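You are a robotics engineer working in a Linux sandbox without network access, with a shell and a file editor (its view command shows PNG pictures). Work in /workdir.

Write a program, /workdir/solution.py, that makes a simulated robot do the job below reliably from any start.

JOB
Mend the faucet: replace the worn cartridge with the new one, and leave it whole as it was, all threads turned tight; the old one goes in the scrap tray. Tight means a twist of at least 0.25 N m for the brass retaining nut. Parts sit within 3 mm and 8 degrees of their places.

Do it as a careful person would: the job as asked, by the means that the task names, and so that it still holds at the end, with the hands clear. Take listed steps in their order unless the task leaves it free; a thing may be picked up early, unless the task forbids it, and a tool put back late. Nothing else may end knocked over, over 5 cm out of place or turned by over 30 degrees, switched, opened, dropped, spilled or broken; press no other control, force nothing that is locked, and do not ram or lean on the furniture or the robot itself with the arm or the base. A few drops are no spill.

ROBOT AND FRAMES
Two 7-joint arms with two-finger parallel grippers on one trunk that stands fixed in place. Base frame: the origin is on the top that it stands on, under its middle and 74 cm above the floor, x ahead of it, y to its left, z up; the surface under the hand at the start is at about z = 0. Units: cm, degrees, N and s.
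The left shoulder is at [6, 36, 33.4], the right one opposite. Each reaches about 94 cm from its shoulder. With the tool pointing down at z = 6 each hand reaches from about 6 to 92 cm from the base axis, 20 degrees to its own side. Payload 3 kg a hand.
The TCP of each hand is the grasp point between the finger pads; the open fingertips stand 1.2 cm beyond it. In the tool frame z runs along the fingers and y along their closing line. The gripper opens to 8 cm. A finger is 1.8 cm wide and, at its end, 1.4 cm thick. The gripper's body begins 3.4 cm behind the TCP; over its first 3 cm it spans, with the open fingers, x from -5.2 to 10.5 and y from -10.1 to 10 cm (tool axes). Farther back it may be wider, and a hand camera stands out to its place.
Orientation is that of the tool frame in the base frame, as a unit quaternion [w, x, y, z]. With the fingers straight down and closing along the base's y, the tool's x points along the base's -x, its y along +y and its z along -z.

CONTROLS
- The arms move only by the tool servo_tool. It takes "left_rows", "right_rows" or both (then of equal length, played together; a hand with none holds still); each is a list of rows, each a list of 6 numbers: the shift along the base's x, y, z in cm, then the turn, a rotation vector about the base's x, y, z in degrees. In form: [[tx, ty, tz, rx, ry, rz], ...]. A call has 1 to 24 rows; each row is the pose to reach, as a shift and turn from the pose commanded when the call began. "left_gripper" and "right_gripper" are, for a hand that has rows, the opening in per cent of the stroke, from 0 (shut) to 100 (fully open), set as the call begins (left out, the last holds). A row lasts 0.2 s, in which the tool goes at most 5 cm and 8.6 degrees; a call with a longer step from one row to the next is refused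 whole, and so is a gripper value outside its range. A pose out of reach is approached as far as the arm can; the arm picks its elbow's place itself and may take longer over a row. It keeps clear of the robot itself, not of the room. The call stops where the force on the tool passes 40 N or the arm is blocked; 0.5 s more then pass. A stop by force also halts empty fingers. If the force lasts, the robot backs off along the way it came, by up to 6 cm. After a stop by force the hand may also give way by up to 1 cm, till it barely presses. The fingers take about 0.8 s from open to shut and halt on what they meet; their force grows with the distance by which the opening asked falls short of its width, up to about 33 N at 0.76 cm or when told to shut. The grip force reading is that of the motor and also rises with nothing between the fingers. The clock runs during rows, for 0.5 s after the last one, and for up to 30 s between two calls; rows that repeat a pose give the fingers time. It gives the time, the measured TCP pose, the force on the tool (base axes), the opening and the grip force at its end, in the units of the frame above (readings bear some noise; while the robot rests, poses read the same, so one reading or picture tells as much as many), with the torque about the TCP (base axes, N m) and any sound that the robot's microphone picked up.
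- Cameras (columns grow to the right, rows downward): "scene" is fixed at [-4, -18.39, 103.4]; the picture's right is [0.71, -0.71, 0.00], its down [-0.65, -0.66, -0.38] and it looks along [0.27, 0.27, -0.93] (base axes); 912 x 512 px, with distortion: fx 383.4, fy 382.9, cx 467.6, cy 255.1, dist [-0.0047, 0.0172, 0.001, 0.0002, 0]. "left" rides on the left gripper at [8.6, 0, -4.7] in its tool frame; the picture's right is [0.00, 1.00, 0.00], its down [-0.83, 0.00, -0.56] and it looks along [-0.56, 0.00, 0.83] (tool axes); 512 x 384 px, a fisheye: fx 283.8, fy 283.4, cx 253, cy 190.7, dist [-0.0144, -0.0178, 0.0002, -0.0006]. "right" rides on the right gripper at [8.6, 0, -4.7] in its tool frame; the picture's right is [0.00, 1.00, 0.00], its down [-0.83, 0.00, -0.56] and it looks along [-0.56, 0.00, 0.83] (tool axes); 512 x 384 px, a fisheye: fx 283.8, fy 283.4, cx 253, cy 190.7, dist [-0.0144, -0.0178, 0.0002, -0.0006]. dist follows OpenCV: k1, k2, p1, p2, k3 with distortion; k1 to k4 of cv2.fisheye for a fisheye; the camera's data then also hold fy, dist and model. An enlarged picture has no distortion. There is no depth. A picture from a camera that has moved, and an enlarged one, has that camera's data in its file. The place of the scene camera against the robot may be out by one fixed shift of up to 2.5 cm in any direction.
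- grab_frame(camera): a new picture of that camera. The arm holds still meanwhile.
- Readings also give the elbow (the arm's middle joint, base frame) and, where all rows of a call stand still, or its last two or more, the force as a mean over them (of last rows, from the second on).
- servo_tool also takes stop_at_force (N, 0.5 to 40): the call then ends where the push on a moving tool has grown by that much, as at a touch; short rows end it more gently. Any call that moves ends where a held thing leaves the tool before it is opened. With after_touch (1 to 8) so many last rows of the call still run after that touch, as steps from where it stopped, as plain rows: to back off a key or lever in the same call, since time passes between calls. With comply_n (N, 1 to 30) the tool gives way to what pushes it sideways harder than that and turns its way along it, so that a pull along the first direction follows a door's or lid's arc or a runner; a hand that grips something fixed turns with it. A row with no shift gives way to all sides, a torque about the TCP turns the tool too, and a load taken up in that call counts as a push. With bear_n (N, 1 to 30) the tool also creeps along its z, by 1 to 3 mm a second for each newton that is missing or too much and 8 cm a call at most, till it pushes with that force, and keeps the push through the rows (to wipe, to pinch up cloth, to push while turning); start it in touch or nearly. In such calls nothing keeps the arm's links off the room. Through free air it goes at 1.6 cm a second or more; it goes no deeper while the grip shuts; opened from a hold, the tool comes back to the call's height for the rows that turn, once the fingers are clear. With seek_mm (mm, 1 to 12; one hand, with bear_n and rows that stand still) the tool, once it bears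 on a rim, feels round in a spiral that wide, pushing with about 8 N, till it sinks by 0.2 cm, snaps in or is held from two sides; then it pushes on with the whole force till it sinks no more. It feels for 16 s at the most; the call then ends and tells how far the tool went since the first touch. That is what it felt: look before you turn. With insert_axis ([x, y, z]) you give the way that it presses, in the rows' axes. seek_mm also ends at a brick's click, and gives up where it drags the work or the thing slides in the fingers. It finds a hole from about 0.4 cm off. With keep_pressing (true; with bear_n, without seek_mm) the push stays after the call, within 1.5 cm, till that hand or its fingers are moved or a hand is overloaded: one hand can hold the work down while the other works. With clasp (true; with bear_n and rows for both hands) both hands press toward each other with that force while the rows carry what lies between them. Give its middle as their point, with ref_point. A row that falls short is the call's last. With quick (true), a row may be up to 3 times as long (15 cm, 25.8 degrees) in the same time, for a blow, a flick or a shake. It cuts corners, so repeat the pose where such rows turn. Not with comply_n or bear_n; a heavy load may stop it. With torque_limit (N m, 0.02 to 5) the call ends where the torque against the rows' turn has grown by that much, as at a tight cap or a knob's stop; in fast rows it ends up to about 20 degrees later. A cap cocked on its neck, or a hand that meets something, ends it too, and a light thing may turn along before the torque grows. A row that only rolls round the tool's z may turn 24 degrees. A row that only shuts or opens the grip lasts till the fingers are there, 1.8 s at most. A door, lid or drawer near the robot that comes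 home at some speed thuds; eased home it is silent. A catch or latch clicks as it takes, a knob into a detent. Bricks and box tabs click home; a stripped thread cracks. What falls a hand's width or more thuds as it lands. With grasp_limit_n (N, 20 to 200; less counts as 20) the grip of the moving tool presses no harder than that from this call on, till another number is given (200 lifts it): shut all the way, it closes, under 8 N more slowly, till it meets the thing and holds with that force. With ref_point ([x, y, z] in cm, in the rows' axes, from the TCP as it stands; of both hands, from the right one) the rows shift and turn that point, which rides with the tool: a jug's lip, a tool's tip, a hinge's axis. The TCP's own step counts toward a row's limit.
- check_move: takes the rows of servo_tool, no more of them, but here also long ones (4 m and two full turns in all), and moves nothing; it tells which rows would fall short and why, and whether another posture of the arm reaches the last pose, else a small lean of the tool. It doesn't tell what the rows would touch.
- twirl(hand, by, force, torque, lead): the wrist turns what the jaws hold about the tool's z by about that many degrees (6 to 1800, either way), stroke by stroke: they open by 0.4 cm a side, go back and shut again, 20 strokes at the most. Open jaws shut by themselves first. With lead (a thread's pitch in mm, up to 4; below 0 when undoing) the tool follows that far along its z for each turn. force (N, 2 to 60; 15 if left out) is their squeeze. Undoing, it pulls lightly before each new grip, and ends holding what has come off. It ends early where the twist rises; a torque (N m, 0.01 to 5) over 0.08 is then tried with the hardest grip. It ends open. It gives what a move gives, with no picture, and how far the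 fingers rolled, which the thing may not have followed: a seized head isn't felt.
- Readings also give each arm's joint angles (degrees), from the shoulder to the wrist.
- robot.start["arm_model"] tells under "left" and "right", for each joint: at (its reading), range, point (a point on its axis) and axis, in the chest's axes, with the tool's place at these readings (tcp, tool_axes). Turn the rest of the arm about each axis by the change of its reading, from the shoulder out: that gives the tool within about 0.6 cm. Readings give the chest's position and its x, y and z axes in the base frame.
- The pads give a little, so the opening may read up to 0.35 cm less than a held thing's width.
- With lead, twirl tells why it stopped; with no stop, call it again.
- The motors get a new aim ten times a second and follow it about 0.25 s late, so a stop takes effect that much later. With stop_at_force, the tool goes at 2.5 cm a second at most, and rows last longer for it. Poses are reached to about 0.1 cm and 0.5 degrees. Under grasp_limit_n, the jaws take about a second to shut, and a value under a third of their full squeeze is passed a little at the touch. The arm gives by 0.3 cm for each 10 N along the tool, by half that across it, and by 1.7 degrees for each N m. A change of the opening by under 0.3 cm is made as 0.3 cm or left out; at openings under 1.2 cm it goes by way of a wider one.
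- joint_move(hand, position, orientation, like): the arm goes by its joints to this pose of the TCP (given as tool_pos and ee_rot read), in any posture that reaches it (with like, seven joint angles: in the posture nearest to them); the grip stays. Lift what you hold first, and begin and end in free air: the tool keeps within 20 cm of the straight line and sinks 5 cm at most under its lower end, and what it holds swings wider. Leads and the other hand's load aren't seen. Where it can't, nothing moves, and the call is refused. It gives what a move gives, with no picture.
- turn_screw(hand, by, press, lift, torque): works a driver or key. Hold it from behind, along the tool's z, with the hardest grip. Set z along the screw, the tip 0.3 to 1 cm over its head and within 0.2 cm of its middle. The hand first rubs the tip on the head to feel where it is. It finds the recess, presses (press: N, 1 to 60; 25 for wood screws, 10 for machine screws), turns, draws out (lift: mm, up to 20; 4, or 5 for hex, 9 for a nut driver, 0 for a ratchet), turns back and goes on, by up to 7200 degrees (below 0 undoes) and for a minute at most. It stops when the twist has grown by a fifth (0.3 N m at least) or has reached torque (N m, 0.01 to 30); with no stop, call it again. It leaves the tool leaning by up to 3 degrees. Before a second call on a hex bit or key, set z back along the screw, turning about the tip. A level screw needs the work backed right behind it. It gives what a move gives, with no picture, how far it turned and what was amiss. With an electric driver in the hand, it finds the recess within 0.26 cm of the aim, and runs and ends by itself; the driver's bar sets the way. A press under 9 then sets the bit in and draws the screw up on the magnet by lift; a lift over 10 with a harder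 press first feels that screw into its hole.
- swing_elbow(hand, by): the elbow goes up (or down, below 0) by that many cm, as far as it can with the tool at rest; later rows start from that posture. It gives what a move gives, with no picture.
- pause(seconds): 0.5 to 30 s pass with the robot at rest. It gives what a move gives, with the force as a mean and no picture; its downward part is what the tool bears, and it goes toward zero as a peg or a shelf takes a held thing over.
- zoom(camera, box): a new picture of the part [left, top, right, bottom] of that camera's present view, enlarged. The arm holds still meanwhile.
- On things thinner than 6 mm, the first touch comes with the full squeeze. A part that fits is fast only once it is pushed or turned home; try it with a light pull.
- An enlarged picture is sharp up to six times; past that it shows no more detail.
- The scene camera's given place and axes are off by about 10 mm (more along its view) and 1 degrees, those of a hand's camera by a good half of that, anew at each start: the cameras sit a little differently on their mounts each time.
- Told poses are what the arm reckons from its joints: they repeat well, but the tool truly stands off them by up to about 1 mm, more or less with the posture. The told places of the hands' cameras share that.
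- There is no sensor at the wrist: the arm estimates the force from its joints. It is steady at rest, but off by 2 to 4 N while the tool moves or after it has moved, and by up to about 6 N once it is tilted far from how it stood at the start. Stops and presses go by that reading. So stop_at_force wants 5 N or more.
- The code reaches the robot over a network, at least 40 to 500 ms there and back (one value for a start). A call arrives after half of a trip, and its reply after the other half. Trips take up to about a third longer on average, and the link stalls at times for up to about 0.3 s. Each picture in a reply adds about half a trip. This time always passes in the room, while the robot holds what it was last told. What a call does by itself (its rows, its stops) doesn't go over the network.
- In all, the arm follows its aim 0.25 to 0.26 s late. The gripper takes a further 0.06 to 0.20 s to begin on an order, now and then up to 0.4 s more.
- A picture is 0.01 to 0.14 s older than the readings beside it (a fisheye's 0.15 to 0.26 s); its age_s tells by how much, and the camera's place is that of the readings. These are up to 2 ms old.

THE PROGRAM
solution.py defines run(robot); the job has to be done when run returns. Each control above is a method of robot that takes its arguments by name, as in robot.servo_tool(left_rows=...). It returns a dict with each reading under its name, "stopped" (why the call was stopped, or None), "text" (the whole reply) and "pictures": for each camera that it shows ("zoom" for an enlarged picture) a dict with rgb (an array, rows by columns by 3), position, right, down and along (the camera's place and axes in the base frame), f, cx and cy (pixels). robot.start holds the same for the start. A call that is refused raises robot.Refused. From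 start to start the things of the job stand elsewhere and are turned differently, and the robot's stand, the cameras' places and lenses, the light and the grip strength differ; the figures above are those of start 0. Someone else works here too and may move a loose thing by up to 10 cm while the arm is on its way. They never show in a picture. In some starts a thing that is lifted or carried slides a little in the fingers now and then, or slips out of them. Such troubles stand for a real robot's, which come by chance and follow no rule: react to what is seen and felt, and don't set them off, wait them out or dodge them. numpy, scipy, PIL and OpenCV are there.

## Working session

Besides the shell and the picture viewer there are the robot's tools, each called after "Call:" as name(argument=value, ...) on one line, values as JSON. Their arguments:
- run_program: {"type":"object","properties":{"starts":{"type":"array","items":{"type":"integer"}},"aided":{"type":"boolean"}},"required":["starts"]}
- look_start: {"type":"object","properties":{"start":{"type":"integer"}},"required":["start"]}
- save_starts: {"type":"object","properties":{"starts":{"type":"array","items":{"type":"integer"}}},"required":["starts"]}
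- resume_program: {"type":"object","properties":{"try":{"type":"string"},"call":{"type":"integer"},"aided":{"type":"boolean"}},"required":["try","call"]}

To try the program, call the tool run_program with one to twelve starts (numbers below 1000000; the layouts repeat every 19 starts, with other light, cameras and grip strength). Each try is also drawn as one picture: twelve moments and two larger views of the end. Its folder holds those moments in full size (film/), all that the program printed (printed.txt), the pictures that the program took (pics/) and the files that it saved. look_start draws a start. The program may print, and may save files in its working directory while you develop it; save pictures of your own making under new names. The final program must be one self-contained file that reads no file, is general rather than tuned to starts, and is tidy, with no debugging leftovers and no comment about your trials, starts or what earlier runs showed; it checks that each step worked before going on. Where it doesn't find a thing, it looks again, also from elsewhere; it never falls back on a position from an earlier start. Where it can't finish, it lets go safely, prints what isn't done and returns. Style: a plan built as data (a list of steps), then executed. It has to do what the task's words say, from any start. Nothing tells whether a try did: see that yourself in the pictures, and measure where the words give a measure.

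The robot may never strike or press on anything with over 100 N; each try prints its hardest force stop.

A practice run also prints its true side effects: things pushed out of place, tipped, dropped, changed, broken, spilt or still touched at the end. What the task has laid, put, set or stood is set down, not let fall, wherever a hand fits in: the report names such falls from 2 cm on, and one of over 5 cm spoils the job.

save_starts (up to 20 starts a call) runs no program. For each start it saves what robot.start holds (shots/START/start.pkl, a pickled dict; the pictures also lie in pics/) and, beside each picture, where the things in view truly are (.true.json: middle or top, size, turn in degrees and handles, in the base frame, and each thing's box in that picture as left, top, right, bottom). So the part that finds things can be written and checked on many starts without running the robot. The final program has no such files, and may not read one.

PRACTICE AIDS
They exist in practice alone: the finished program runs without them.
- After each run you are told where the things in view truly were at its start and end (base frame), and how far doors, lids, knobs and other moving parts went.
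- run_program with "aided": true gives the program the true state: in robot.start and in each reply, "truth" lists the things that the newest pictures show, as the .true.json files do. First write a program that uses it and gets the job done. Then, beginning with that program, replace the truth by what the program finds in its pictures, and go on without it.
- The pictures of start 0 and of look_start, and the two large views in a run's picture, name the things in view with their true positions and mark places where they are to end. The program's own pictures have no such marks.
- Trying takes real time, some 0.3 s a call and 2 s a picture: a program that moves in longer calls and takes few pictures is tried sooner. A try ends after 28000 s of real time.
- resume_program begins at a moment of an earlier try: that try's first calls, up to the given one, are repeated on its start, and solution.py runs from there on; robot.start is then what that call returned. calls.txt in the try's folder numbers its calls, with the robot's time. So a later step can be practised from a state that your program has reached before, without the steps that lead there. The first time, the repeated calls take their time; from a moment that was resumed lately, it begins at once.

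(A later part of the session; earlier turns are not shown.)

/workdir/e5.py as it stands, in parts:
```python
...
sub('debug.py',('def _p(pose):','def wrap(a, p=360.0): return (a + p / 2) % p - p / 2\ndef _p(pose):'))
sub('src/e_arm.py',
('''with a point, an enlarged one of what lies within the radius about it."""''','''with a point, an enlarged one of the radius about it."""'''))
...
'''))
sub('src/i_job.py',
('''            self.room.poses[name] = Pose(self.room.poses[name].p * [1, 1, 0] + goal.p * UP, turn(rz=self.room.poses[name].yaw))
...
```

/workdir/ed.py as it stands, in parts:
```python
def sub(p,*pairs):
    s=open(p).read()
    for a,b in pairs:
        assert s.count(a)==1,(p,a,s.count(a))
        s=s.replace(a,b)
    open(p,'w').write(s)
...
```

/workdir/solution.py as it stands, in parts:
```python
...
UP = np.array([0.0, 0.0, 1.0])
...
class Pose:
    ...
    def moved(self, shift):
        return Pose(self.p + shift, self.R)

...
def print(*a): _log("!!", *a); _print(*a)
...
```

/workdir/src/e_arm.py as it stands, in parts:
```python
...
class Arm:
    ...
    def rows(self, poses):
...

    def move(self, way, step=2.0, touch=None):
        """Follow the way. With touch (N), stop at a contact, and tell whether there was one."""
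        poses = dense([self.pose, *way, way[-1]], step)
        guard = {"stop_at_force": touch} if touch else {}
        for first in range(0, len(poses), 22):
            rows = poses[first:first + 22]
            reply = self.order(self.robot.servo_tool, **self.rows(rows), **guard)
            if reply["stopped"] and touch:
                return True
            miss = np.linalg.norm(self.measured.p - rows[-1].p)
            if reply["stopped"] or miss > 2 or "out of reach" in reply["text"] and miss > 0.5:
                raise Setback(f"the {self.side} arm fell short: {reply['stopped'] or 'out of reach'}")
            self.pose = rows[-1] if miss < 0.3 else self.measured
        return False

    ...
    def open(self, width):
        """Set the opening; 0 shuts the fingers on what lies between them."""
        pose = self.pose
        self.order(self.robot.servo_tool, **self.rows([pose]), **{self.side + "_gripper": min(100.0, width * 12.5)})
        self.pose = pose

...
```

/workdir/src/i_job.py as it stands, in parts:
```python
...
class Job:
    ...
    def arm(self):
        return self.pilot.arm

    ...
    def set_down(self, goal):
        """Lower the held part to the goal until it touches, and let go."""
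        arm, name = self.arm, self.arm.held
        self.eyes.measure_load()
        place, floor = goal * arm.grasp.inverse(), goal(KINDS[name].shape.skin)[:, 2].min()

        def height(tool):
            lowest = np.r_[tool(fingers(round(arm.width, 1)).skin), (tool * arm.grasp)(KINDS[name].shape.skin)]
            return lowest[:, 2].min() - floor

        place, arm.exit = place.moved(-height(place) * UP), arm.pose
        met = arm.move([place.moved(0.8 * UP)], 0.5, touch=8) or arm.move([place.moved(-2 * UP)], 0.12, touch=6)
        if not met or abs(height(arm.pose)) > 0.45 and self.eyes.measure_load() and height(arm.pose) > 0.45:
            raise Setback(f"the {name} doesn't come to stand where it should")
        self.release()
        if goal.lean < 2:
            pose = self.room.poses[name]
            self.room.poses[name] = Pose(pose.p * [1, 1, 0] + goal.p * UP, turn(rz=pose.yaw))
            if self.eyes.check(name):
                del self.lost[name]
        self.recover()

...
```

```bash
cd /workdir; d=runs/048_start147; grep -n -i "out of reach" $d/log.txt | cut -c1-520 | head -24; echo; grep -n "fell short" $d/trace.txt | head -3
```

```text
80:[250 996s]    servo_tool right p=[17.99, 23.19, 7.74] F=[-1.0, -1.7, 0.4] Tz=0.01 w=0.95   ['right hand out of reach, approached as far as the arm can: row 10 (row 10: the arm would meet the other arm; short by 0.4 cm and 0.0 degrees)']
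81:[250 996s] !! put the worn cartridge in the tray: the right arm fell short: out of reach
96:[290 1140s]    servo_tool right p=[17.91, 23.17, 7.64] F=[0.2, -1.3, 2.0] Tz=-0.02 w=0.95   ['right hand out of reach, approached as far as the arm can: row 11 (row 11: the arm would meet the other arm; short by 0.7 cm and 0.0 degrees)']
97:[290 1140s] !! put the worn cartridge in the tray: the right arm fell short: out of reach
112:[330 1272s]    servo_tool right p=[18.3, 24.15, 8.24] F=[-0.8, -0.8, 0.4] Tz=-0.02 w=0.95   ['right hand out of reach, approached as far as the arm can: row 11 (row 11: the arm would meet the other arm; short by 0.3 cm and 0.0 degrees)']
113:[330 1272s] !! put the worn cartridge in the tray: the right arm fell short: out of reach
128:[370 1408s]    servo_tool right p=[17.9, 23.2, 7.62] F=[-0.1, -0.9, 1.0] Tz=0.1 w=0.95   ['right hand out of reach, approached as far as the arm can: row 11 (row 11: the arm would meet the other arm; short by 0.3 cm and 0.0 degrees)']
129:[370 1408s] !! put the worn cartridge in the tray: the right arm fell short: out of reach
144:[410 1543s]    servo_tool right p=[17.85, 23.18, 7.54] F=[-0.4, -0.3, 0.5] Tz=-0.11 w=0.95   ['right hand out of reach, approached as far as the arm can: row 11 (row 11: the arm would meet the other arm; short by 0.7 cm and 0.0 degrees)']
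145:[410 1543s] !! put the worn cartridge in the tray: the right arm fell short: out of reach
160:[450 1667s]    servo_tool right p=[18.17, 24.34, 7.74] F=[-0.7, -0.4, 0.6] Tz=0.11 w=0.95   ['right hand out of reach, approached as far as the arm can: row 10 (row 10: the arm would meet the other arm; short by 0.7 cm and 0.0 degrees)']
161:[450 1667s] !! put the worn cartridge in the tray: the right arm fell short: out of reach
176:[490 1789s]    servo_tool right p=[18.32, 24.23, 8.02] F=[0.8, 0.2, 0.8] Tz=0.06 w=0.95   ['right hand out of reach, approached as far as the arm can: row 12 (row 12: the arm would meet the other arm; short by 0.6 cm and 0.0 degrees)']
177:[490 1789s] !! put the worn cartridge in the tray: the right arm fell short: out of reach
192:[530 1929s]    servo_tool right p=[17.73, 23.25, 7.3] F=[-0.1, -0.2, 1.9] Tz=0.1 w=0.95   ['right hand out of reach, approached as far as the arm can: row 11 (row 11: the arm would meet the other arm; short by 0.4 cm and 0.0 degrees)']
```

```bash
cd /workdir; d=runs/048_start147; sed -n '70,97p;186,202p' $d/log.txt | cut -c1-260; grep -n "^ *\[\?2[34][0-9] \|^ *\[\?25[0-3] " $d/trace.txt | cut -c1-230 | head -30; grep -n "def in_tray" -A8 src/*.py; grep -n "def grid" -A5 src/*.py; grep -n -i "^TRAY" -A3 src/*.py
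```

```text
[223 910s]   j043 ring: [ 37.57 -29.96   0.01] y-0.7 l0.0 sup 0.91 
[223 910s] STEP 9 put the worn cartridge in the tray
[229 927s]   j044 tray: [17.46 25.19 -0.18] y-0.3 l0.3 sup 0.76 
[231 947s]  plan worn cartridge (2 calls): right w1.0 pick [17.49  4.93 14.6 ] y179 l0 -> [17.45 23.69  6.32] y134 l0
[238 958s]   j045 worn cartridge: [17.61  4.94  8.5 ] y0.2 l0.0 sup 0.89 
[241 965s]    servo_tool right p=[17.62, 4.93, 14.55] F=[-0.2, 0.0, 1.4] Tz=0.0 w=0.95   
[249 988s]   j046 worn cartridge: [20.12 20.87  4.45] y-45.6 l3.2 sup 0.92 
[249 988s]   j047 worn cartridge: [20.12 20.87  4.44] y-45.6 l3.1 sup 0.93 
[249 988s]   j048 worn cartridge: [20.04 20.95  4.37] y-45.3 l7.2 sup 0.67 
[249 989s]   j049 worn cartridge: [20.76 20.17  4.44] y-45.7 l12.2 sup 0.49 
[250 996s]    servo_tool right p=[17.99, 23.19, 7.74] F=[-1.0, -1.7, 0.4] Tz=0.01 w=0.95   ['right hand out of reach, approached as far as the arm can: row 10 (row 10: the arm would meet the other arm; short by 0.4 cm and 0.0 degrees)']
[250 996s] !! put the worn cartridge in the tray: the right arm fell short: out of reach
[257 1020s]   j050 worn cartridge: [ 50.04 -22.57   3.92] y-179.6 l0.2 sup 0.92 
[257 1020s]   j051 worn cartridge: [ 50.04 -22.57   3.92] y-179.6 l0.8 sup 0.92 
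[257 1020s]   j052 worn cartridge: [ 50.16 -22.58   3.86] y-179.9 l4.3 sup 0.65 
[257 1020s]   j053 worn cartridge: [ 50.01 -22.57   3.92] y-179.6 l2.2 sup 0.72 
[259 1034s]    servo_tool right p=[49.91, -22.4, 6.12] F=[-0.4, 0.5, 2.7] Tz=0.03 w=0.95 stopped in row 11 (right hand): the force on the tool changed by as much as was asked; the commanded pose now   
[263 1044s]   j054 worn cartridge: [ 49.83 -22.47  -0.  ] y-179.3 l0.0 sup 0.78 
[269 1061s]   j055 tray: [17.49 24.97 -0.19] y0.1 l0.3 sup 0.80 
[271 1083s]  plan worn cartridge (2 calls): right w1.0 pick [ 49.83 -22.47   6.1 ] y91 l0 -> [17.49 23.47  6.31] y136 l0
[278 1099s]   j056 worn cartridge: [ 49.82 -22.46  -0.  ] y-179.1 l0.0 sup 0.80 
[281 1106s]    servo_tool right p=[49.83, -22.41, 6.1] F=[-1.9, -0.5, 3.7] Tz=0.1 w=0.95   
[289 1132s]   j057 worn cartridge: [20.34 20.54  4.34] y-135.5 l2.6 sup 0.92 
[289 1133s]   j058 worn cartridge: [20.33 20.55  4.33] y-135.5 l2.4 sup 0.92 
[289 1133s]   j059 worn cartridge: [20.29 20.59  4.3 ] y-135.7 l5.6 sup 0.67 
[289 1133s]   j060 worn cartridge: [20.52 20.33  4.29] y-134.5 l2.8 sup 0.74 
[290 1140s]    servo_tool right p=[17.91, 23.17, 7.64] F=[0.2, -1.3, 2.0] Tz=-0.02 w=0.95   ['right hand out of reach, approached as far as the arm can: row 11 (row 11: the arm would meet the other arm; short by 0.7 cm and 0.0 degrees)']
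[290 1140s] !! put the worn cartridge in the tray: the right arm fell short: out of reach
[518 1884s]   j122 worn cartridge: [ 39.74 -39.98   0.  ] y91.2 l0.0 sup 0.73 
[521 1891s]    servo_tool right p=[39.68, -39.94, 6.08] F=[-0.7, -0.7, 2.3] Tz=0.0 w=0.95   
[529 1921s]   j123 worn cartridge: [20.32 20.76  4.28] y-136.6 l2.3 sup 0.92 
[529 1921s]   j124 worn cartridge: [20.31 20.76  4.27] y-136.5 l2.0 sup 0.92 
[529 1921s]   j125 worn cartridge: [20.23 20.85  4.21] y-134.9 l7.2 sup 0.71 
[529 1921s]   j126 worn cartridge: [20.31 20.76  4.26] y-136.9 l1.6 sup 0.92 
[530 1929s]    servo_tool right p=[17.73, 23.25, 7.3] F=[-0.1, -0.2, 1.9] Tz=0.1 w=0.95   ['right hand out of reach, approached as far as the arm can: row 11 (row 11: the arm would meet the other arm; short by 0.4 cm and 0.0 degrees)']
[531 1935s]    servo_tool right p=[17.65, 23.36, 6.51] F=[0.1, 0.0, 1.3] Tz=0.2 w=0.95 stopped in row 11 (right hand): the force on the tool changed by as much as was asked; the commanded pose now   
[535 1944s]   j127 worn cartridge: [17.61 23.41  0.09] y-134.8 l0.0 sup 0.88 
[540 1953s]   j128 tray: [17.45 25.01 -0.3 ] y-0.1 l0.7 sup 0.83 
[540 1953s] STEP 10 put in the new cartridge
[542 1957s]  plan new cartridge (2 calls): right w1.0 pick [28.06  4.2   6.1 ] y47 l0 -> [17.49  4.93 14.6 ] y179 l0
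[548 1968s]   j129 new cartridge: [28.05  4.13 -0.  ] y-132.8 l0.0 sup 0.76 
[551 1976s]    servo_tool right p=[28.09, 4.2, 6.1] F=[-1.6, -0.3, 2.6] Tz=-0.01 w=0.95   
[559 2001s]   j130 new cartridge: [17.3   4.88 12.34] y-0.4 l2.2 sup 0.93 
[559 2001s]   j131 new cartridge: [17.29  4.88 12.31] y-0.4 l1.9 sup 0.92 
[559 2001s]   j132 new cartridge: [17.28  4.88 12.31] y-0.6 l2.0 sup 0.93 
107:232 t430 servo right [19.56 23.66 20.66] y150 l0 w2.57 J[77.0, 19.1, 0.2, 112.3, -0.2, 48.7, -72.9] E[10.0, -18.31, 60.59] F[-1.7, 0.1, 2.1] T[-0.01, -0.04, -0.03]
108:234 t430 joint right [19.59 23.65 21.58] y150 l0 w2.57 J[76.9, 18.3, 0.3, 112.0, -0.2, 49.8, -72.8] E[10.0, -18.69, 60.8] F[-0.6, 0.1, 0.4] T[0.06, 0.07, -0.23]
109:235 t432 joint right [17.45  4.89 21.66] y179 l0 w2.57 J[72.1, -10.7, 2.2, 149.9, 0.9, 40.6, -105.7] E[6.41, -33.81, 66.0] F[-1.2, 0.0, 0.6] T[0.06, -0.07, 0.0]
110:236 t433 joint right [17.49  4.99 18.6 ] y179 l0 w2.57 J[71.9, -6.4, 2.5, 150.8, 0.8, 35.5, -105.5] E[7.11, -31.51, 65.69] F[-0.5, -0.6, 2.6] T[0.11, -0.07, 0.2]
111:239 t436 servo right [17.67  5.   18.6 ] y-180 l0 w2.57 J[71.7, -6.3, 2.5, 150.7, -0.1, 35.5, -106.0] E[7.09, -31.39, 65.7] F[-0.4, -0.1, 2.0] T[0.04, -0.13, 0.12]
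112:240 t438 servo right [17.62  4.93 14.54] y-180 l0 w2.57 J[71.3, -0.2, 2.9, 151.7, -0.6, 28.5, -105.5] E[8.21, -28.2, 64.99] F[-0.2, 0.1, 1.6] T[0.22, -0.01, 0.0]
113:241 t439 servo right [17.62  4.93 14.55] y-180 l0 w0.95 J[71.3, -0.2, 2.9, 151.6, -0.6, 28.5, -105.5] E[8.21, -28.2, 64.99] F[-0.2, 0.0, 1.4] T[0.21, -0.01, 0.0]
114:242 t441 servo right [17.61  4.93 15.35] y-180 l0 w0.95 J[71.2, -1.5, 3.0, 151.6, -0.5, 29.9, -105.6] E[8.0, -28.9, 65.19] F[-1.4, -0.4, -0.4] T[0.19, -0.14, -0.08]
115:243 t443 servo right [17.64  5.   18.58] y-180 l0 w0.95 J[71.0, -6.3, 3.3, 150.7, 0.1, 35.5, -106.0] E[7.09, -31.4, 65.71] F[-1.1, -0.5, -0.7] T[0.11, -0.18, -0.13]
116:245 t444 joint right [17.6   4.95 21.52] y-180 l0 w0.95 J[70.9, -10.3, 3.4, 149.6, 0.5, 40.6, -106.3] E[6.3, -33.51, 66.01] F[-0.9, -0.6, -1.1] T[0.08, -0.07, -0.02]
117:246 t446 joint right [20.39 20.66 21.58] y134 l0 w0.95 J[75.1, 14.1, 0.6, 118.2, -0.1, 47.7, -58.6] E[10.0, -20.8, 61.99] F[-0.6, -1.4, 0.3] T[0.15, -0.03, -0.04]
118:247 t447 joint right [20.37 20.66 10.59] y134 l0 w0.95 J[77.5, 25.7, -1.7, 120.0, 1.5, 34.3, -59.7] E[10.79, -15.39, 58.29] F[-0.6, -0.1, 1.7] T[0.15, 0.04, -0.1]
119:250 t451 servo right [17.99 23.19  7.74] y134 l3 w0.95 J[81.3, 32.0, -2.5, 114.0, -1.5, 35.2, -53.8] E[9.9, -12.59, 55.8] F[-1.0, -1.7, 0.4] T[0.31, 0.05, 0.01]
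120:251 t453 servo right [20.43 20.61 10.6 ] y134 l3 w0.95 J[78.8, 26.0, -2.7, 119.0, -1.8, 36.1, -56.5] E[10.52, -15.23, 58.21] F[-1.2, 0.0, 0.3] T[-0.06, -0.02, -0.03]
121:253 t455 joint right [20.44 20.61 29.15] y134 l3 w0.95 J[76.7, 9.0, -0.4, 113.0, -2.5, 59.2, -56.7] E[9.09, -23.28, 63.3] F[-1.1, 0.3, -0.2] T[-0.07, -0.08, -0.12]
src/d_things.py:152:    def in_tray(self, name):
src/d_things.py-153-        points = self.poses["tray"].local(self.poses[name](KINDS[name].shape.skin))
src/d_things.py-154-        return (abs(points[:, :2]) < TRAY_FLOOR.half[:2] + 0.3).all() and points[:, 2].min() < 1.2
src/b_geom.py:205:def grid(span, step):
src/b_geom.py-206-    """The points of a square grid about the origin, as rows of x, y and 0."""
src/b_geom.py-207-    line = np.arange(-round(span / step), round(span / step) + 1) * step
src/b_geom.py-208-    return np.stack([*np.meshgrid(line, line), np.zeros((len(line), len(line)))], axis=-1).reshape(-1, 3)
src/d_things.py:22:TRAY_FLOOR = Box((-5, -6, 0), (5, 6, 0.4))
src/d_things.py:23:TRAY = Shape(TRAY_FLOOR, *(Box((5 * s, -6, 0), (4.7 * s, 6, 3)) for s in (-1, 1)),
src/d_things.py-24-             *(Box((-5, 6 * s, 0), (5, 5.7 * s, 3)) for s in (-1, 1)))
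src/d_things.py-25-PAGE = Pose((-9.65, 0, 0), turn(ry=30))
src/d_things.py-26-LEAFLET = Shape(Box((0, -21, 0), (0.02, 21, 30.6), PAGE), pitch=3)
```

```bash
cd /workdir; cat > e6.py <<'EOF'
from ed import sub
sub("src/e_arm.py",
 ('''    def move(self, way, step=2.0, touch=None):
        """Follow the way. With touch (N), stop at a contact, and tell whether there was one."""
''', '''    def move(self, way, step=2.0, touch=None, slack=0.5):
        """Follow the way, to within the slack. With touch (N), stop at a contact, and tell whether there was one."""
'''),
 ('''            if reply["stopped"] or miss > 2 or "out of reach" in reply["text"] and miss > 0.5:
''', '''            if reply["stopped"] or miss > 2 or "out of reach" in reply["text"] and miss > slack:
                if "the arm would meet" in reply["text"]:
                    self.barred.append(rows[-1])
'''))
sub("src/i_job.py",
 ('''        met = arm.move([place.moved(0.8 * UP)], 0.5, touch=8) or arm.move([place.moved(-2 * UP)], 0.12, touch=6)
''', '''        met = arm.move([place.moved(0.8 * UP)], 0.5, touch=8, slack=1.5)
        met = met or arm.move([place.moved(-2 * UP)], 0.12, touch=6)
'''))
EOF
python3 e6.py; diff -r src_v6 src; ./build.sh; awk 'length>120' solution.py; (OMP_NUM_THREADS=1 timeout 200 python3 mock.py 13 16 > m0.txt 2>&1 & OMP_NUM_THREADS=1 timeout 200 python3 mock.py 14 > m1.txt 2>&1; wait); tail -n 4 m0.txt m1.txt | cut -c1-200; python3 -c "
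for s in range(152,190): print(s, s%19, end='; ')"
```

```text
diff -r src_v6/e_arm.py src/e_arm.py
231,232c231,232
<     def move(self, way, step=2.0, touch=None):
<         """Follow the way. With touch (N), stop at a contact, and tell whether there was one."""
---
>     def move(self, way, step=2.0, touch=None, slack=0.5):
>         """Follow the way, to within the slack. With touch (N), stop at a contact, and tell whether there was one."""
241c241,243
<             if reply["stopped"] or miss > 2 or "out of reach" in reply["text"] and miss > 0.5:
---
>             if reply["stopped"] or miss > 2 or "out of reach" in reply["text"] and miss > slack:
>                 if "the arm would meet" in reply["text"]:
>                     self.barred.append(rows[-1])
diff -r src_v6/i_job.py src/i_job.py
242c242,243
<         met = arm.move([place.moved(0.8 * UP)], 0.5, touch=8) or arm.move([place.moved(-2 * UP)], 0.12, touch=6)
---
>         met = arm.move([place.moved(0.8 * UP)], 0.5, touch=8, slack=1.5)
>         met = met or arm.move([place.moved(-2 * UP)], 0.12, touch=6)
1948 solution.py
==> m0.txt <==
L 13 | lev R (38,-25)y180 | dom R (48,-28)y165 | nut R (40,-35)y45 | rin R (50,-38)y60 | wor 9s R (18,5)y90>(18,24)y135 | new L (11,-11)y-44/15>(18,5)y-90/15 | rin R (18,5)y15 | nut R (18,5)y15 | nut 
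L 16 | lev R (40,-20)y180 | dom R (38,-30)y165 | nut R (50,-20)y45 | rin R (48,-30)y60 | wor 8s R (18,5)y90>(18,24)y135 | new L (12,-23)y-82/15>(18,5)y90/15 | rin R (18,5)y15 | nut R (18,5)y15 | nut R

==> m1.txt <==
L 14 | lev R (42,-12)y180 | dom R (40,-22)y165 | nut R (50,-18)y45 | rin R (40,-32)y60 | wor 9s R (18,5)y90>(18,24)y135 | new R (28,4)y46>(18,5)y180 | rin R (18,5)y45 | nut R (18,5)y15 | nut R (18,5)y
152 0; 153 1; 154 2; 155 3; 156 4; 157 5; 158 6; 159 7; 160 8; 161 9; 162 10; 163 11; 164 12; 165 13; 166 14; 167 15; 168 16; 169 17; 170 18; 171 0; 172 1; 173 2; 174 3; 175 4; 176 5; 177 6; 178 7; 179 8; 180 9; 181 10; 182 11; 183 12; 184 13; 185 14; 186 15; 187 16; 188 17; 189 18; 
```

```bash
cd /workdir; rm -rf src_v7; cp -r src src_v7; cp solution.py v7_plain.py; tail -c 300 m0.txt; echo; tail -c 200 m1.txt; tail -5 solution.py
```

```text
 (18,5)y75 | lev R (18,5)y180 calls 236
L 16 | lev R (40,-20)y180 | dom R (38,-30)y165 | nut R (50,-20)y45 | rin R (48,-30)y60 | wor 8s R (18,5)y90>(18,24)y135 | new L (12,-23)y-82/15>(18,5)y90/15 | rin R (18,5)y15 | nut R (18,5)y15 | nut R (18,5)y-165 | dom R (18,5)y75 | lev R (18,5)y180 calls 233

 R (50,-18)y45 | rin R (40,-32)y60 | wor 9s R (18,5)y90>(18,24)y135 | new R (28,4)y46>(18,5)y180 | rin R (18,5)y45 | nut R (18,5)y15 | nut R (18,5)y-165 | dom R (18,5)y90 | lev R (18,5)y180 calls 233
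            job.lost.clear()
            carry_out(job, PLAN[-1])
            print("Not done:", "; ".join(left.text for left in PLAN[number:]))
            return
    print("The faucet is mended.")
```

Call:
run_program(starts=[153,156,158,159,160,161,163,164,165,166,167,168])

```text
start 153: the program ran to its end; ended at 1080 s after 538 calls; force stops 0; side effects: none; picture: runs/049_start153/film.png
truly, at the start (base frame, cm): cartridge middle [18.3, -14.8, 3.4], turned -58.0 degrees; faucet lever middle [14.2, 0.0, 14.8], turned -90.0 degrees; trim dome middle [17.5, 0.0, 11.9], turned -90.0 degrees; scrap tray top [17.5, 20.0, 0.4], turned -90.0 degrees; leaflet middle [44.9, 1.7, 13.3], turned -100.0 degrees
truly, at the end (base frame, cm): cartridge middle [17.4, -0.1, 11.9], turned -89.0 degrees; faucet lever middle [14.2, -0.1, 14.8], turned -89.0 degrees; trim dome middle [17.5, 0.0, 11.9], turned -84.0 degrees; worn cartridge middle [17.6, 20.1, 3.8], turned -91.0 degrees; scrap tray top [17.5, 20.0, 0.4], turned -90.0 degrees
put in the new cartridge: the new cartridge isn't where it was
snap on the dome: the dome slipped
snap on the dome: the dome slipped
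The faucet is mended.

start 156: the program ran to its end; ended at 856 s after 443 calls; force stops 0; side effects: none; picture: runs/049_start156/film.png
truly, at the start (base frame, cm): cartridge middle [20.6, -17.9, 3.4], turned 155.0 degrees; faucet lever middle [19.2, 0.0, 14.8], turned -90.0 degrees; trim dome middle [22.5, 0.0, 11.9], turned -90.0 degrees; scrap tray top [22.5, 20.0, 0.4], turned -90.0 degrees; leaflet middle [55.1, 16.7, 13.3], turned -106.0 degrees
truly, at the end (base frame, cm): cartridge middle [22.2, 0.0, 11.9], turned -92.0 degrees; faucet lever middle [19.1, 0.1, 14.8], turned -92.0 degrees; trim dome middle [22.5, 0.0, 11.9], turned -94.0 degrees; worn cartridge middle [22.5, 20.2, 3.8], turned -92.0 degrees; scrap tray top [22.5, 20.0, 0.4], turned -90.0 degrees
The faucet is mended.

start 158: the program ran to its end; ended at 846 s after 446 calls; force stops 0; side effects: none; picture: runs/049_start158/film.png
truly, at the start (base frame, cm): cartridge middle [12.7, -16.7, 3.4], turned 4.0 degrees; faucet lever middle [19.2, 10.0, 14.8], turned -90.0 degrees; trim dome middle [22.5, 10.0, 11.9], turned -90.0 degrees; scrap tray top [22.5, 30.0, 0.4], turned -90.0 degrees; leaflet middle [46.7, 14.5, 13.3], turned -105.0 degrees; scrap tray middle [22.5, 30.0, 1.5], turned -90.0 degrees
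truly, at the end (base frame, cm): cartridge middle [22.3, 10.1, 11.9], turned -89.0 degrees; faucet lever middle [19.2, 10.0, 14.8], turned -89.0 degrees; trim dome middle [22.5, 10.0, 11.9], turned -90.0 degrees; worn cartridge middle [24.1, 30.3, 3.8], turned 135.0 degrees; scrap tray top [22.5, 30.0, 0.4], turned -90.0 degrees
The faucet is mended.

start 159: the program ran to its end; ended at 843 s after 481 calls; force stops 0; side effects: none; picture: runs/049_start159/film.png
truly, at the start (base frame, cm): cartridge middle [14.9, -16.8, 3.4], turned -95.0 degrees; faucet lever middle [19.2, 0.0, 14.8], turned -90.0 degrees; trim dome middle [22.5, 0.0, 11.9], turned -90.0 degrees; scrap tray top [22.5, 20.0, 0.4], turned -90.0 degrees; leaflet middle [49.1, -0.7, 13.3], turned -81.0 degrees
truly, at the end (base frame, cm): cartridge middle [22.4, 0.1, 11.9], turned -89.0 degrees; faucet lever middle [19.2, 0.0, 14.8], turned -89.0 degrees; trim dome middle [22.5, 0.0, 11.9], turned -91.0 degrees; worn cartridge middle [22.5, 20.3, 3.8], turned -91.0 degrees; scrap tray top [22.5, 20.0, 0.4], turned -90.0 degrees
put on the ring: the fingers didn't close on the ring
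The faucet is mended.

start 160: the program ran to its end; ended at 777 s after 456 calls; force stops 0; side effects: none; picture: runs/049_start160/film.png
truly, at the start (base frame, cm): cartridge middle [13.1, -18.1, 3.4], turned -60.0 degrees; faucet lever middle [19.2, 10.0, 14.8], turned -90.0 degrees; trim dome middle [22.5, 10.0, 11.9], turned -90.0 degrees; scrap tray top [22.5, 30.0, 0.4], turned -90.0 degrees; leaflet middle [48.6, 28.9, 13.3], turned -77.0 degrees
truly, at the end (base frame, cm): cartridge middle [22.3, 10.1, 11.9], turned -88.0 degrees; faucet lever middle [19.2, 10.0, 14.8], turned -88.0 degrees; trim dome middle [22.5, 10.0, 11.9], turned -88.0 degrees; worn cartridge middle [24.2, 30.2, 3.8], turned 89.0 degrees; scrap tray top [22.5, 30.0, 0.4], turned -90.0 degrees
The faucet is mended.

start 161: the program ran to its end; ended at 862 s after 460 calls; force stops 0; side effects: none; picture: runs/049_start161/film.png
truly, at the start (base frame, cm): cartridge middle [15.3, -16.5, 3.4], turned 137.0 degrees; faucet lever middle [19.2, 0.0, 14.8], turned -90.0 degrees; trim dome middle [22.5, 0.0, 11.9], turned -90.0 degrees; scrap tray top [22.5, 20.0, 0.4], turned -90.0 degrees; leaflet middle [47.3, 18.6, 13.3], turned -96.0 degrees
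truly, at the end (base frame, cm): cartridge middle [22.3, -0.1, 11.9], turned -90.0 degrees; faucet lever middle [19.2, -0.1, 14.8], turned -90.0 degrees; trim dome middle [22.5, 0.0, 11.9], turned -91.0 degrees; worn cartridge middle [22.4, 20.1, 3.8], turned -91.0 degrees; scrap tray top [22.5, 20.0, 0.4], turned -90.0 degrees
take off the dome: the dome doesn't come to stand where it should
take off the ring: the ring doesn't come to stand where it should
The faucet is mended.

start 163: the program ran to its end; ended at 851 s after 470 calls; force stops 0; side effects: none; picture: runs/049_start163/film.png
truly, at the start (base frame, cm): cartridge middle [12.1, -3.1, 3.4], turned 128.0 degrees; faucet lever middle [19.2, 0.0, 14.8], turned -90.0 degrees; trim dome middle [22.5, 0.0, 11.9], turned -90.0 degrees; scrap tray top [22.5, 20.0, 0.4], turned -90.0 degrees; leaflet middle [54.1, 21.7, 13.3], turned -96.0 degrees
truly, at the end (base frame, cm): cartridge middle [22.4, 0.0, 11.9], turned -91.0 degrees; faucet lever middle [19.3, 0.1, 14.8], turned -90.0 degrees; trim dome middle [22.5, 0.0, 11.9], turned -115.0 degrees; worn cartridge middle [22.6, 20.1, 3.8], turned -91.0 degrees; scrap tray top [22.5, 20.0, 0.4], turned -90.0 degrees
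snap on the dome: the dome slipped
The faucet is mended.

start 164: the program ran to its end; ended at 964 s after 580 calls; force stops 0; side effects: none; picture: runs/049_start164/film.png
truly, at the start (base frame, cm): cartridge middle [12.7, -12.1, 3.4], turned 134.0 degrees; faucet lever middle [19.2, -10.0, 14.8], turned -90.0 degrees; trim dome middle [22.5, -10.0, 11.9], turned -90.0 degrees; scrap tray top [22.5, 10.0, 0.4], turned -90.0 degrees; leaflet middle [55.4, 9.6, 13.3], turned -97.0 degrees
truly, at the end (base frame, cm): cartridge middle [22.2, -10.0, 11.9], turned -90.0 degrees; faucet lever middle [19.1, -10.1, 14.8], turned -90.0 degrees; trim dome middle [22.5, -10.0, 11.9], turned -81.0 degrees; worn cartridge middle [22.4, 10.0, 3.8], turned -92.0 degrees; scrap tray top [22.5, 10.0, 0.4], turned -90.0 degrees
take off the lever: the lever doesn't come to stand where it should
put in the new cartridge: the new cartridge slipped
put in the new cartridge: the new cartridge slipped
put on the nut: the hand met something on its way to the nut
put on the lever: the lever slipped
The faucet is mended.

start 165: the program ran to its end; ended at 849 s after 455 calls; force stops 0; side effects: none; picture: runs/049_start165/film.png
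truly, at the start (base frame, cm): cartridge middle [11.4, -11.3, 3.4], turned -44.0 degrees; faucet lever middle [14.2, 5.0, 14.8], turned -90.0 degrees; trim dome middle [17.5, 5.0, 11.9], turned -90.0 degrees; scrap tray top [17.5, 25.0, 0.4], turned -90.0 degrees; leaflet middle [46.4, 12.3, 13.3], turned -106.0 degrees
truly, at the end (base frame, cm): cartridge middle [17.3, 5.1, 11.9], turned -88.0 degrees; faucet lever middle [14.2, 5.0, 14.8], turned -88.0 degrees; trim dome middle [17.5, 5.0, 11.9], turned -89.0 degrees; worn cartridge middle [17.6, 23.6, 3.8], turned -137.0 degrees; scrap tray top [17.5, 25.0, 0.4], turned -90.0 degrees
The faucet is mended.

start 166: the program ran to its end; ended at 920 s after 510 calls; force stops 0; side effects: none; picture: runs/049_start166/film.png
truly, at the start (base frame, cm): cartridge middle [28.2, 4.3, 3.4], turned 136.0 degrees; faucet lever middle [14.2, 5.0, 14.8], turned -90.0 degrees; trim dome middle [17.5, 5.0, 11.9], turned -90.0 degrees; scrap tray top [17.5, 25.0, 0.4], turned -90.0 degrees; leaflet middle [48.0, 24.8, 13.3], turned -98.0 degrees
truly, at the end (base frame, cm): cartridge middle [17.3, 5.0, 11.9], turned -91.0 degrees; faucet lever middle [14.2, 5.1, 14.8], turned -91.0 degrees; trim dome middle [17.5, 5.0, 11.9], turned -112.0 degrees; worn cartridge middle [17.5, 23.5, 3.8], turned -90.0 degrees; scrap tray top [17.5, 25.0, 0.4], turned -90.0 degrees
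snap on the dome: the dome slipped
put on the lever: the lever slipped
The faucet is mended.

start 167: the program ran to its end; ended at 879 s after 469 calls; force stops 0; side effects: none; picture: runs/049_start167/film.png
truly, at the start (base frame, cm): cartridge middle [25.5, -7.3, 3.4], turned -149.0 degrees; faucet lever middle [19.2, 10.0, 14.8], turned -90.0 degrees; trim dome middle [22.5, 10.0, 11.9], turned -90.0 degrees; scrap tray top [22.5, 30.0, 0.4], turned -90.0 degrees; leaflet middle [50.4, 21.8, 13.3], turned -82.0 degrees; scrap tray middle [22.5, 30.0, 1.5], turned -90.0 degrees
truly, at the end (base frame, cm): cartridge middle [22.4, 10.1, 11.9], turned -90.0 degrees; faucet lever middle [19.3, 10.0, 14.8], turned -90.0 degrees; trim dome middle [22.5, 10.0, 11.9], turned -90.0 degrees; worn cartridge middle [24.3, 30.4, 3.8], turned 134.0 degrees; scrap tray top [22.5, 30.0, 0.4], turned -90.0 degrees
put in the new cartridge: the new cartridge isn't where it was
The faucet is mended.

start 168: the program ran to its end; ended at 1014 s after 526 calls; force stops 0; side effects: none; picture: runs/049_start168/film.png
truly, at the start (base frame, cm): cartridge middle [12.2, -23.4, 3.4], turned 98.0 degrees; faucet lever middle [14.2, 5.0, 14.8], turned -90.0 degrees; trim dome middle [17.5, 5.0, 11.9], turned -90.0 degrees; scrap tray top [17.5, 25.0, 0.4], turned -90.0 degrees; leaflet middle [50.9, 15.9, 13.3], turned -90.0 degrees
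truly, at the end (base frame, cm): cartridge middle [17.3, 4.9, 11.9], turned -91.0 degrees; faucet lever middle [14.2, 5.0, 14.8], turned -91.0 degrees; trim dome middle [17.5, 5.0, 11.9], turned -85.0 degrees; worn cartridge middle [17.7, 23.4, 3.8], turned -121.0 degrees; scrap tray top [17.5, 25.0, 0.4], turned -90.0 degrees
put the worn cartridge in the tray: the right arm fell short: out of reach
The faucet is mended.
```

```bash
cd /workdir; ls runs/049_start153 runs/049_start153/film; head -c 600 runs/049_start153/calls.txt; echo; for d in runs/049_*; do echo "$d: $(grep -c twirl $d/calls.txt) twirls; last: $(grep twirl $d/calls.txt | tail -1 | cut -c1-260)"; done; python3 -c "
from PIL import Image
print(Image.open('runs/049_start153/film.png').size)"
```

```text
runs/049_start153:
calls.txt
film
film.png
pics
printed.txt
solution.py

runs/049_start153/film:
00_0s.png
01_53s.png
02_77s.png
03_128s.png
04_163s.png
05_231s.png
06_286s.png
07_455s.png
08_561s.png
09_823s.png
10_961s.png
11_1080s.png
1 1.2 s servo_tool
2 3.7 s joint_move
3 5.0 s servo_tool
4 7.7 s joint_move
5 11.2 s joint_move
6 12.5 s pause
7 12.9 s grab_frame
8 16.3 s joint_move
9 17.8 s pause
10 18.2 s grab_frame
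11 21.6 s joint_move
12 22.9 s pause
13 23.3 s grab_frame
14 45.6 s joint_move
15 46.0 s check_move
16 47.6 s joint_move
17 49.0 s pause
18 49.4 s grab_frame
19 50.0 s check_move
20 53.4 s joint_move
21 54.9 s pause
22 55.2 s zoom
23 55.9 s check_move
24 57.3 s joint_move
25 58.7 s pause
26 59.1 s zoom
27 59.7 s check_move
28 61.0 s joint_move
29 62.5 s pause
30 62.8 s zoom
31 63.5 s check_move
32 66.0 s joint
runs/049_start153: 4 twirls; last: 406 860.7 s twirl
runs/049_start156: 4 twirls; last: 363 732.4 s twirl
runs/049_start158: 4 twirls; last: 366 726.5 s twirl
runs/049_start159: 4 twirls; last: 402 727.3 s twirl
runs/049_start160: 4 twirls; last: 370 667.4 s twirl
runs/049_start161: 4 twirls; last: 383 746.5 s twirl
runs/049_start163: 4 twirls; last: 366 710.8 s twirl
runs/049_start164: 4 twirls; last: 462 773.1 s twirl
runs/049_start165: 5 twirls; last: 373 728.0 s twirl
runs/049_start166: 5 twirls; last: 377 744.7 s twirl
runs/049_start167: 4 twirls; last: 391 763.2 s twirl
runs/049_start168: 4 twirls; last: 438 885.2 s twirl
(1280, 1000)
```

View /workdir/runs/049_start164/film.png

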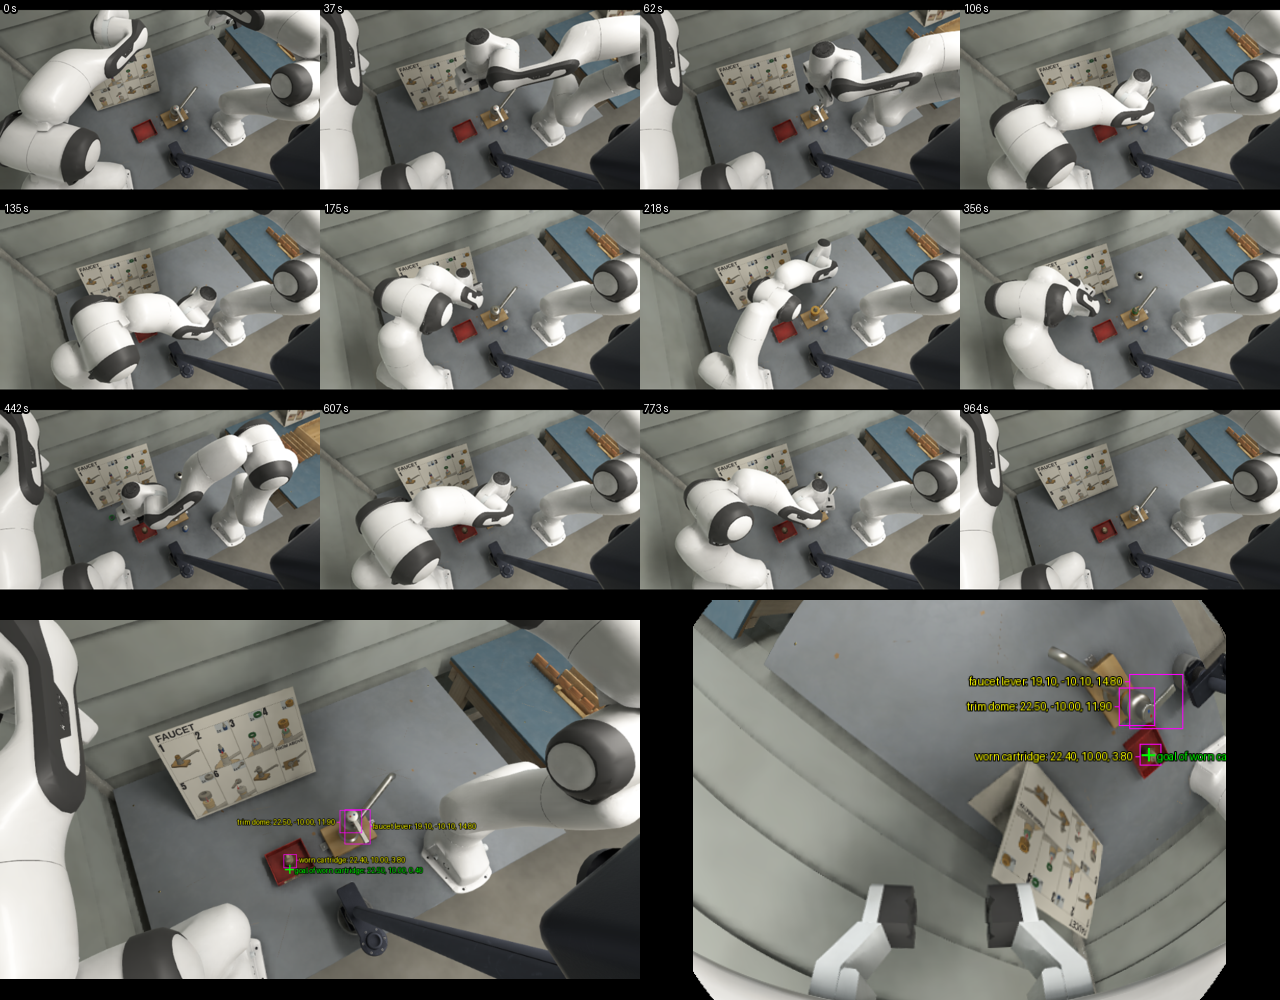

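```bash
cd /workdir; python3 - <<'EOF'
from PIL import Image, ImageDraw
import glob
ds = sorted(glob.glob('runs/049_*'))
W,H=520,380
sheet = Image.new('RGB',(W*3,H*4))
for i,d in enumerate(ds):
    f = sorted(glob.glob(d+'/film/*.png'))[-1]
    im = Image.open(f).convert('RGB')
    w,h = im.size
    im = im.crop((int(w*.17),int(h*.12),int(w*.78),int(h*.92))).resize((W,H),Image.LANCZOS)
    ImageDraw.Draw(im).text((4,4),d[-8:],fill=(255,255,0))
    sheet.paste(im,((i%3)*W,(i//3)*H))
sheet.save('v/end049.png'); print(w,h)
EOF
```

```text
640 400
```

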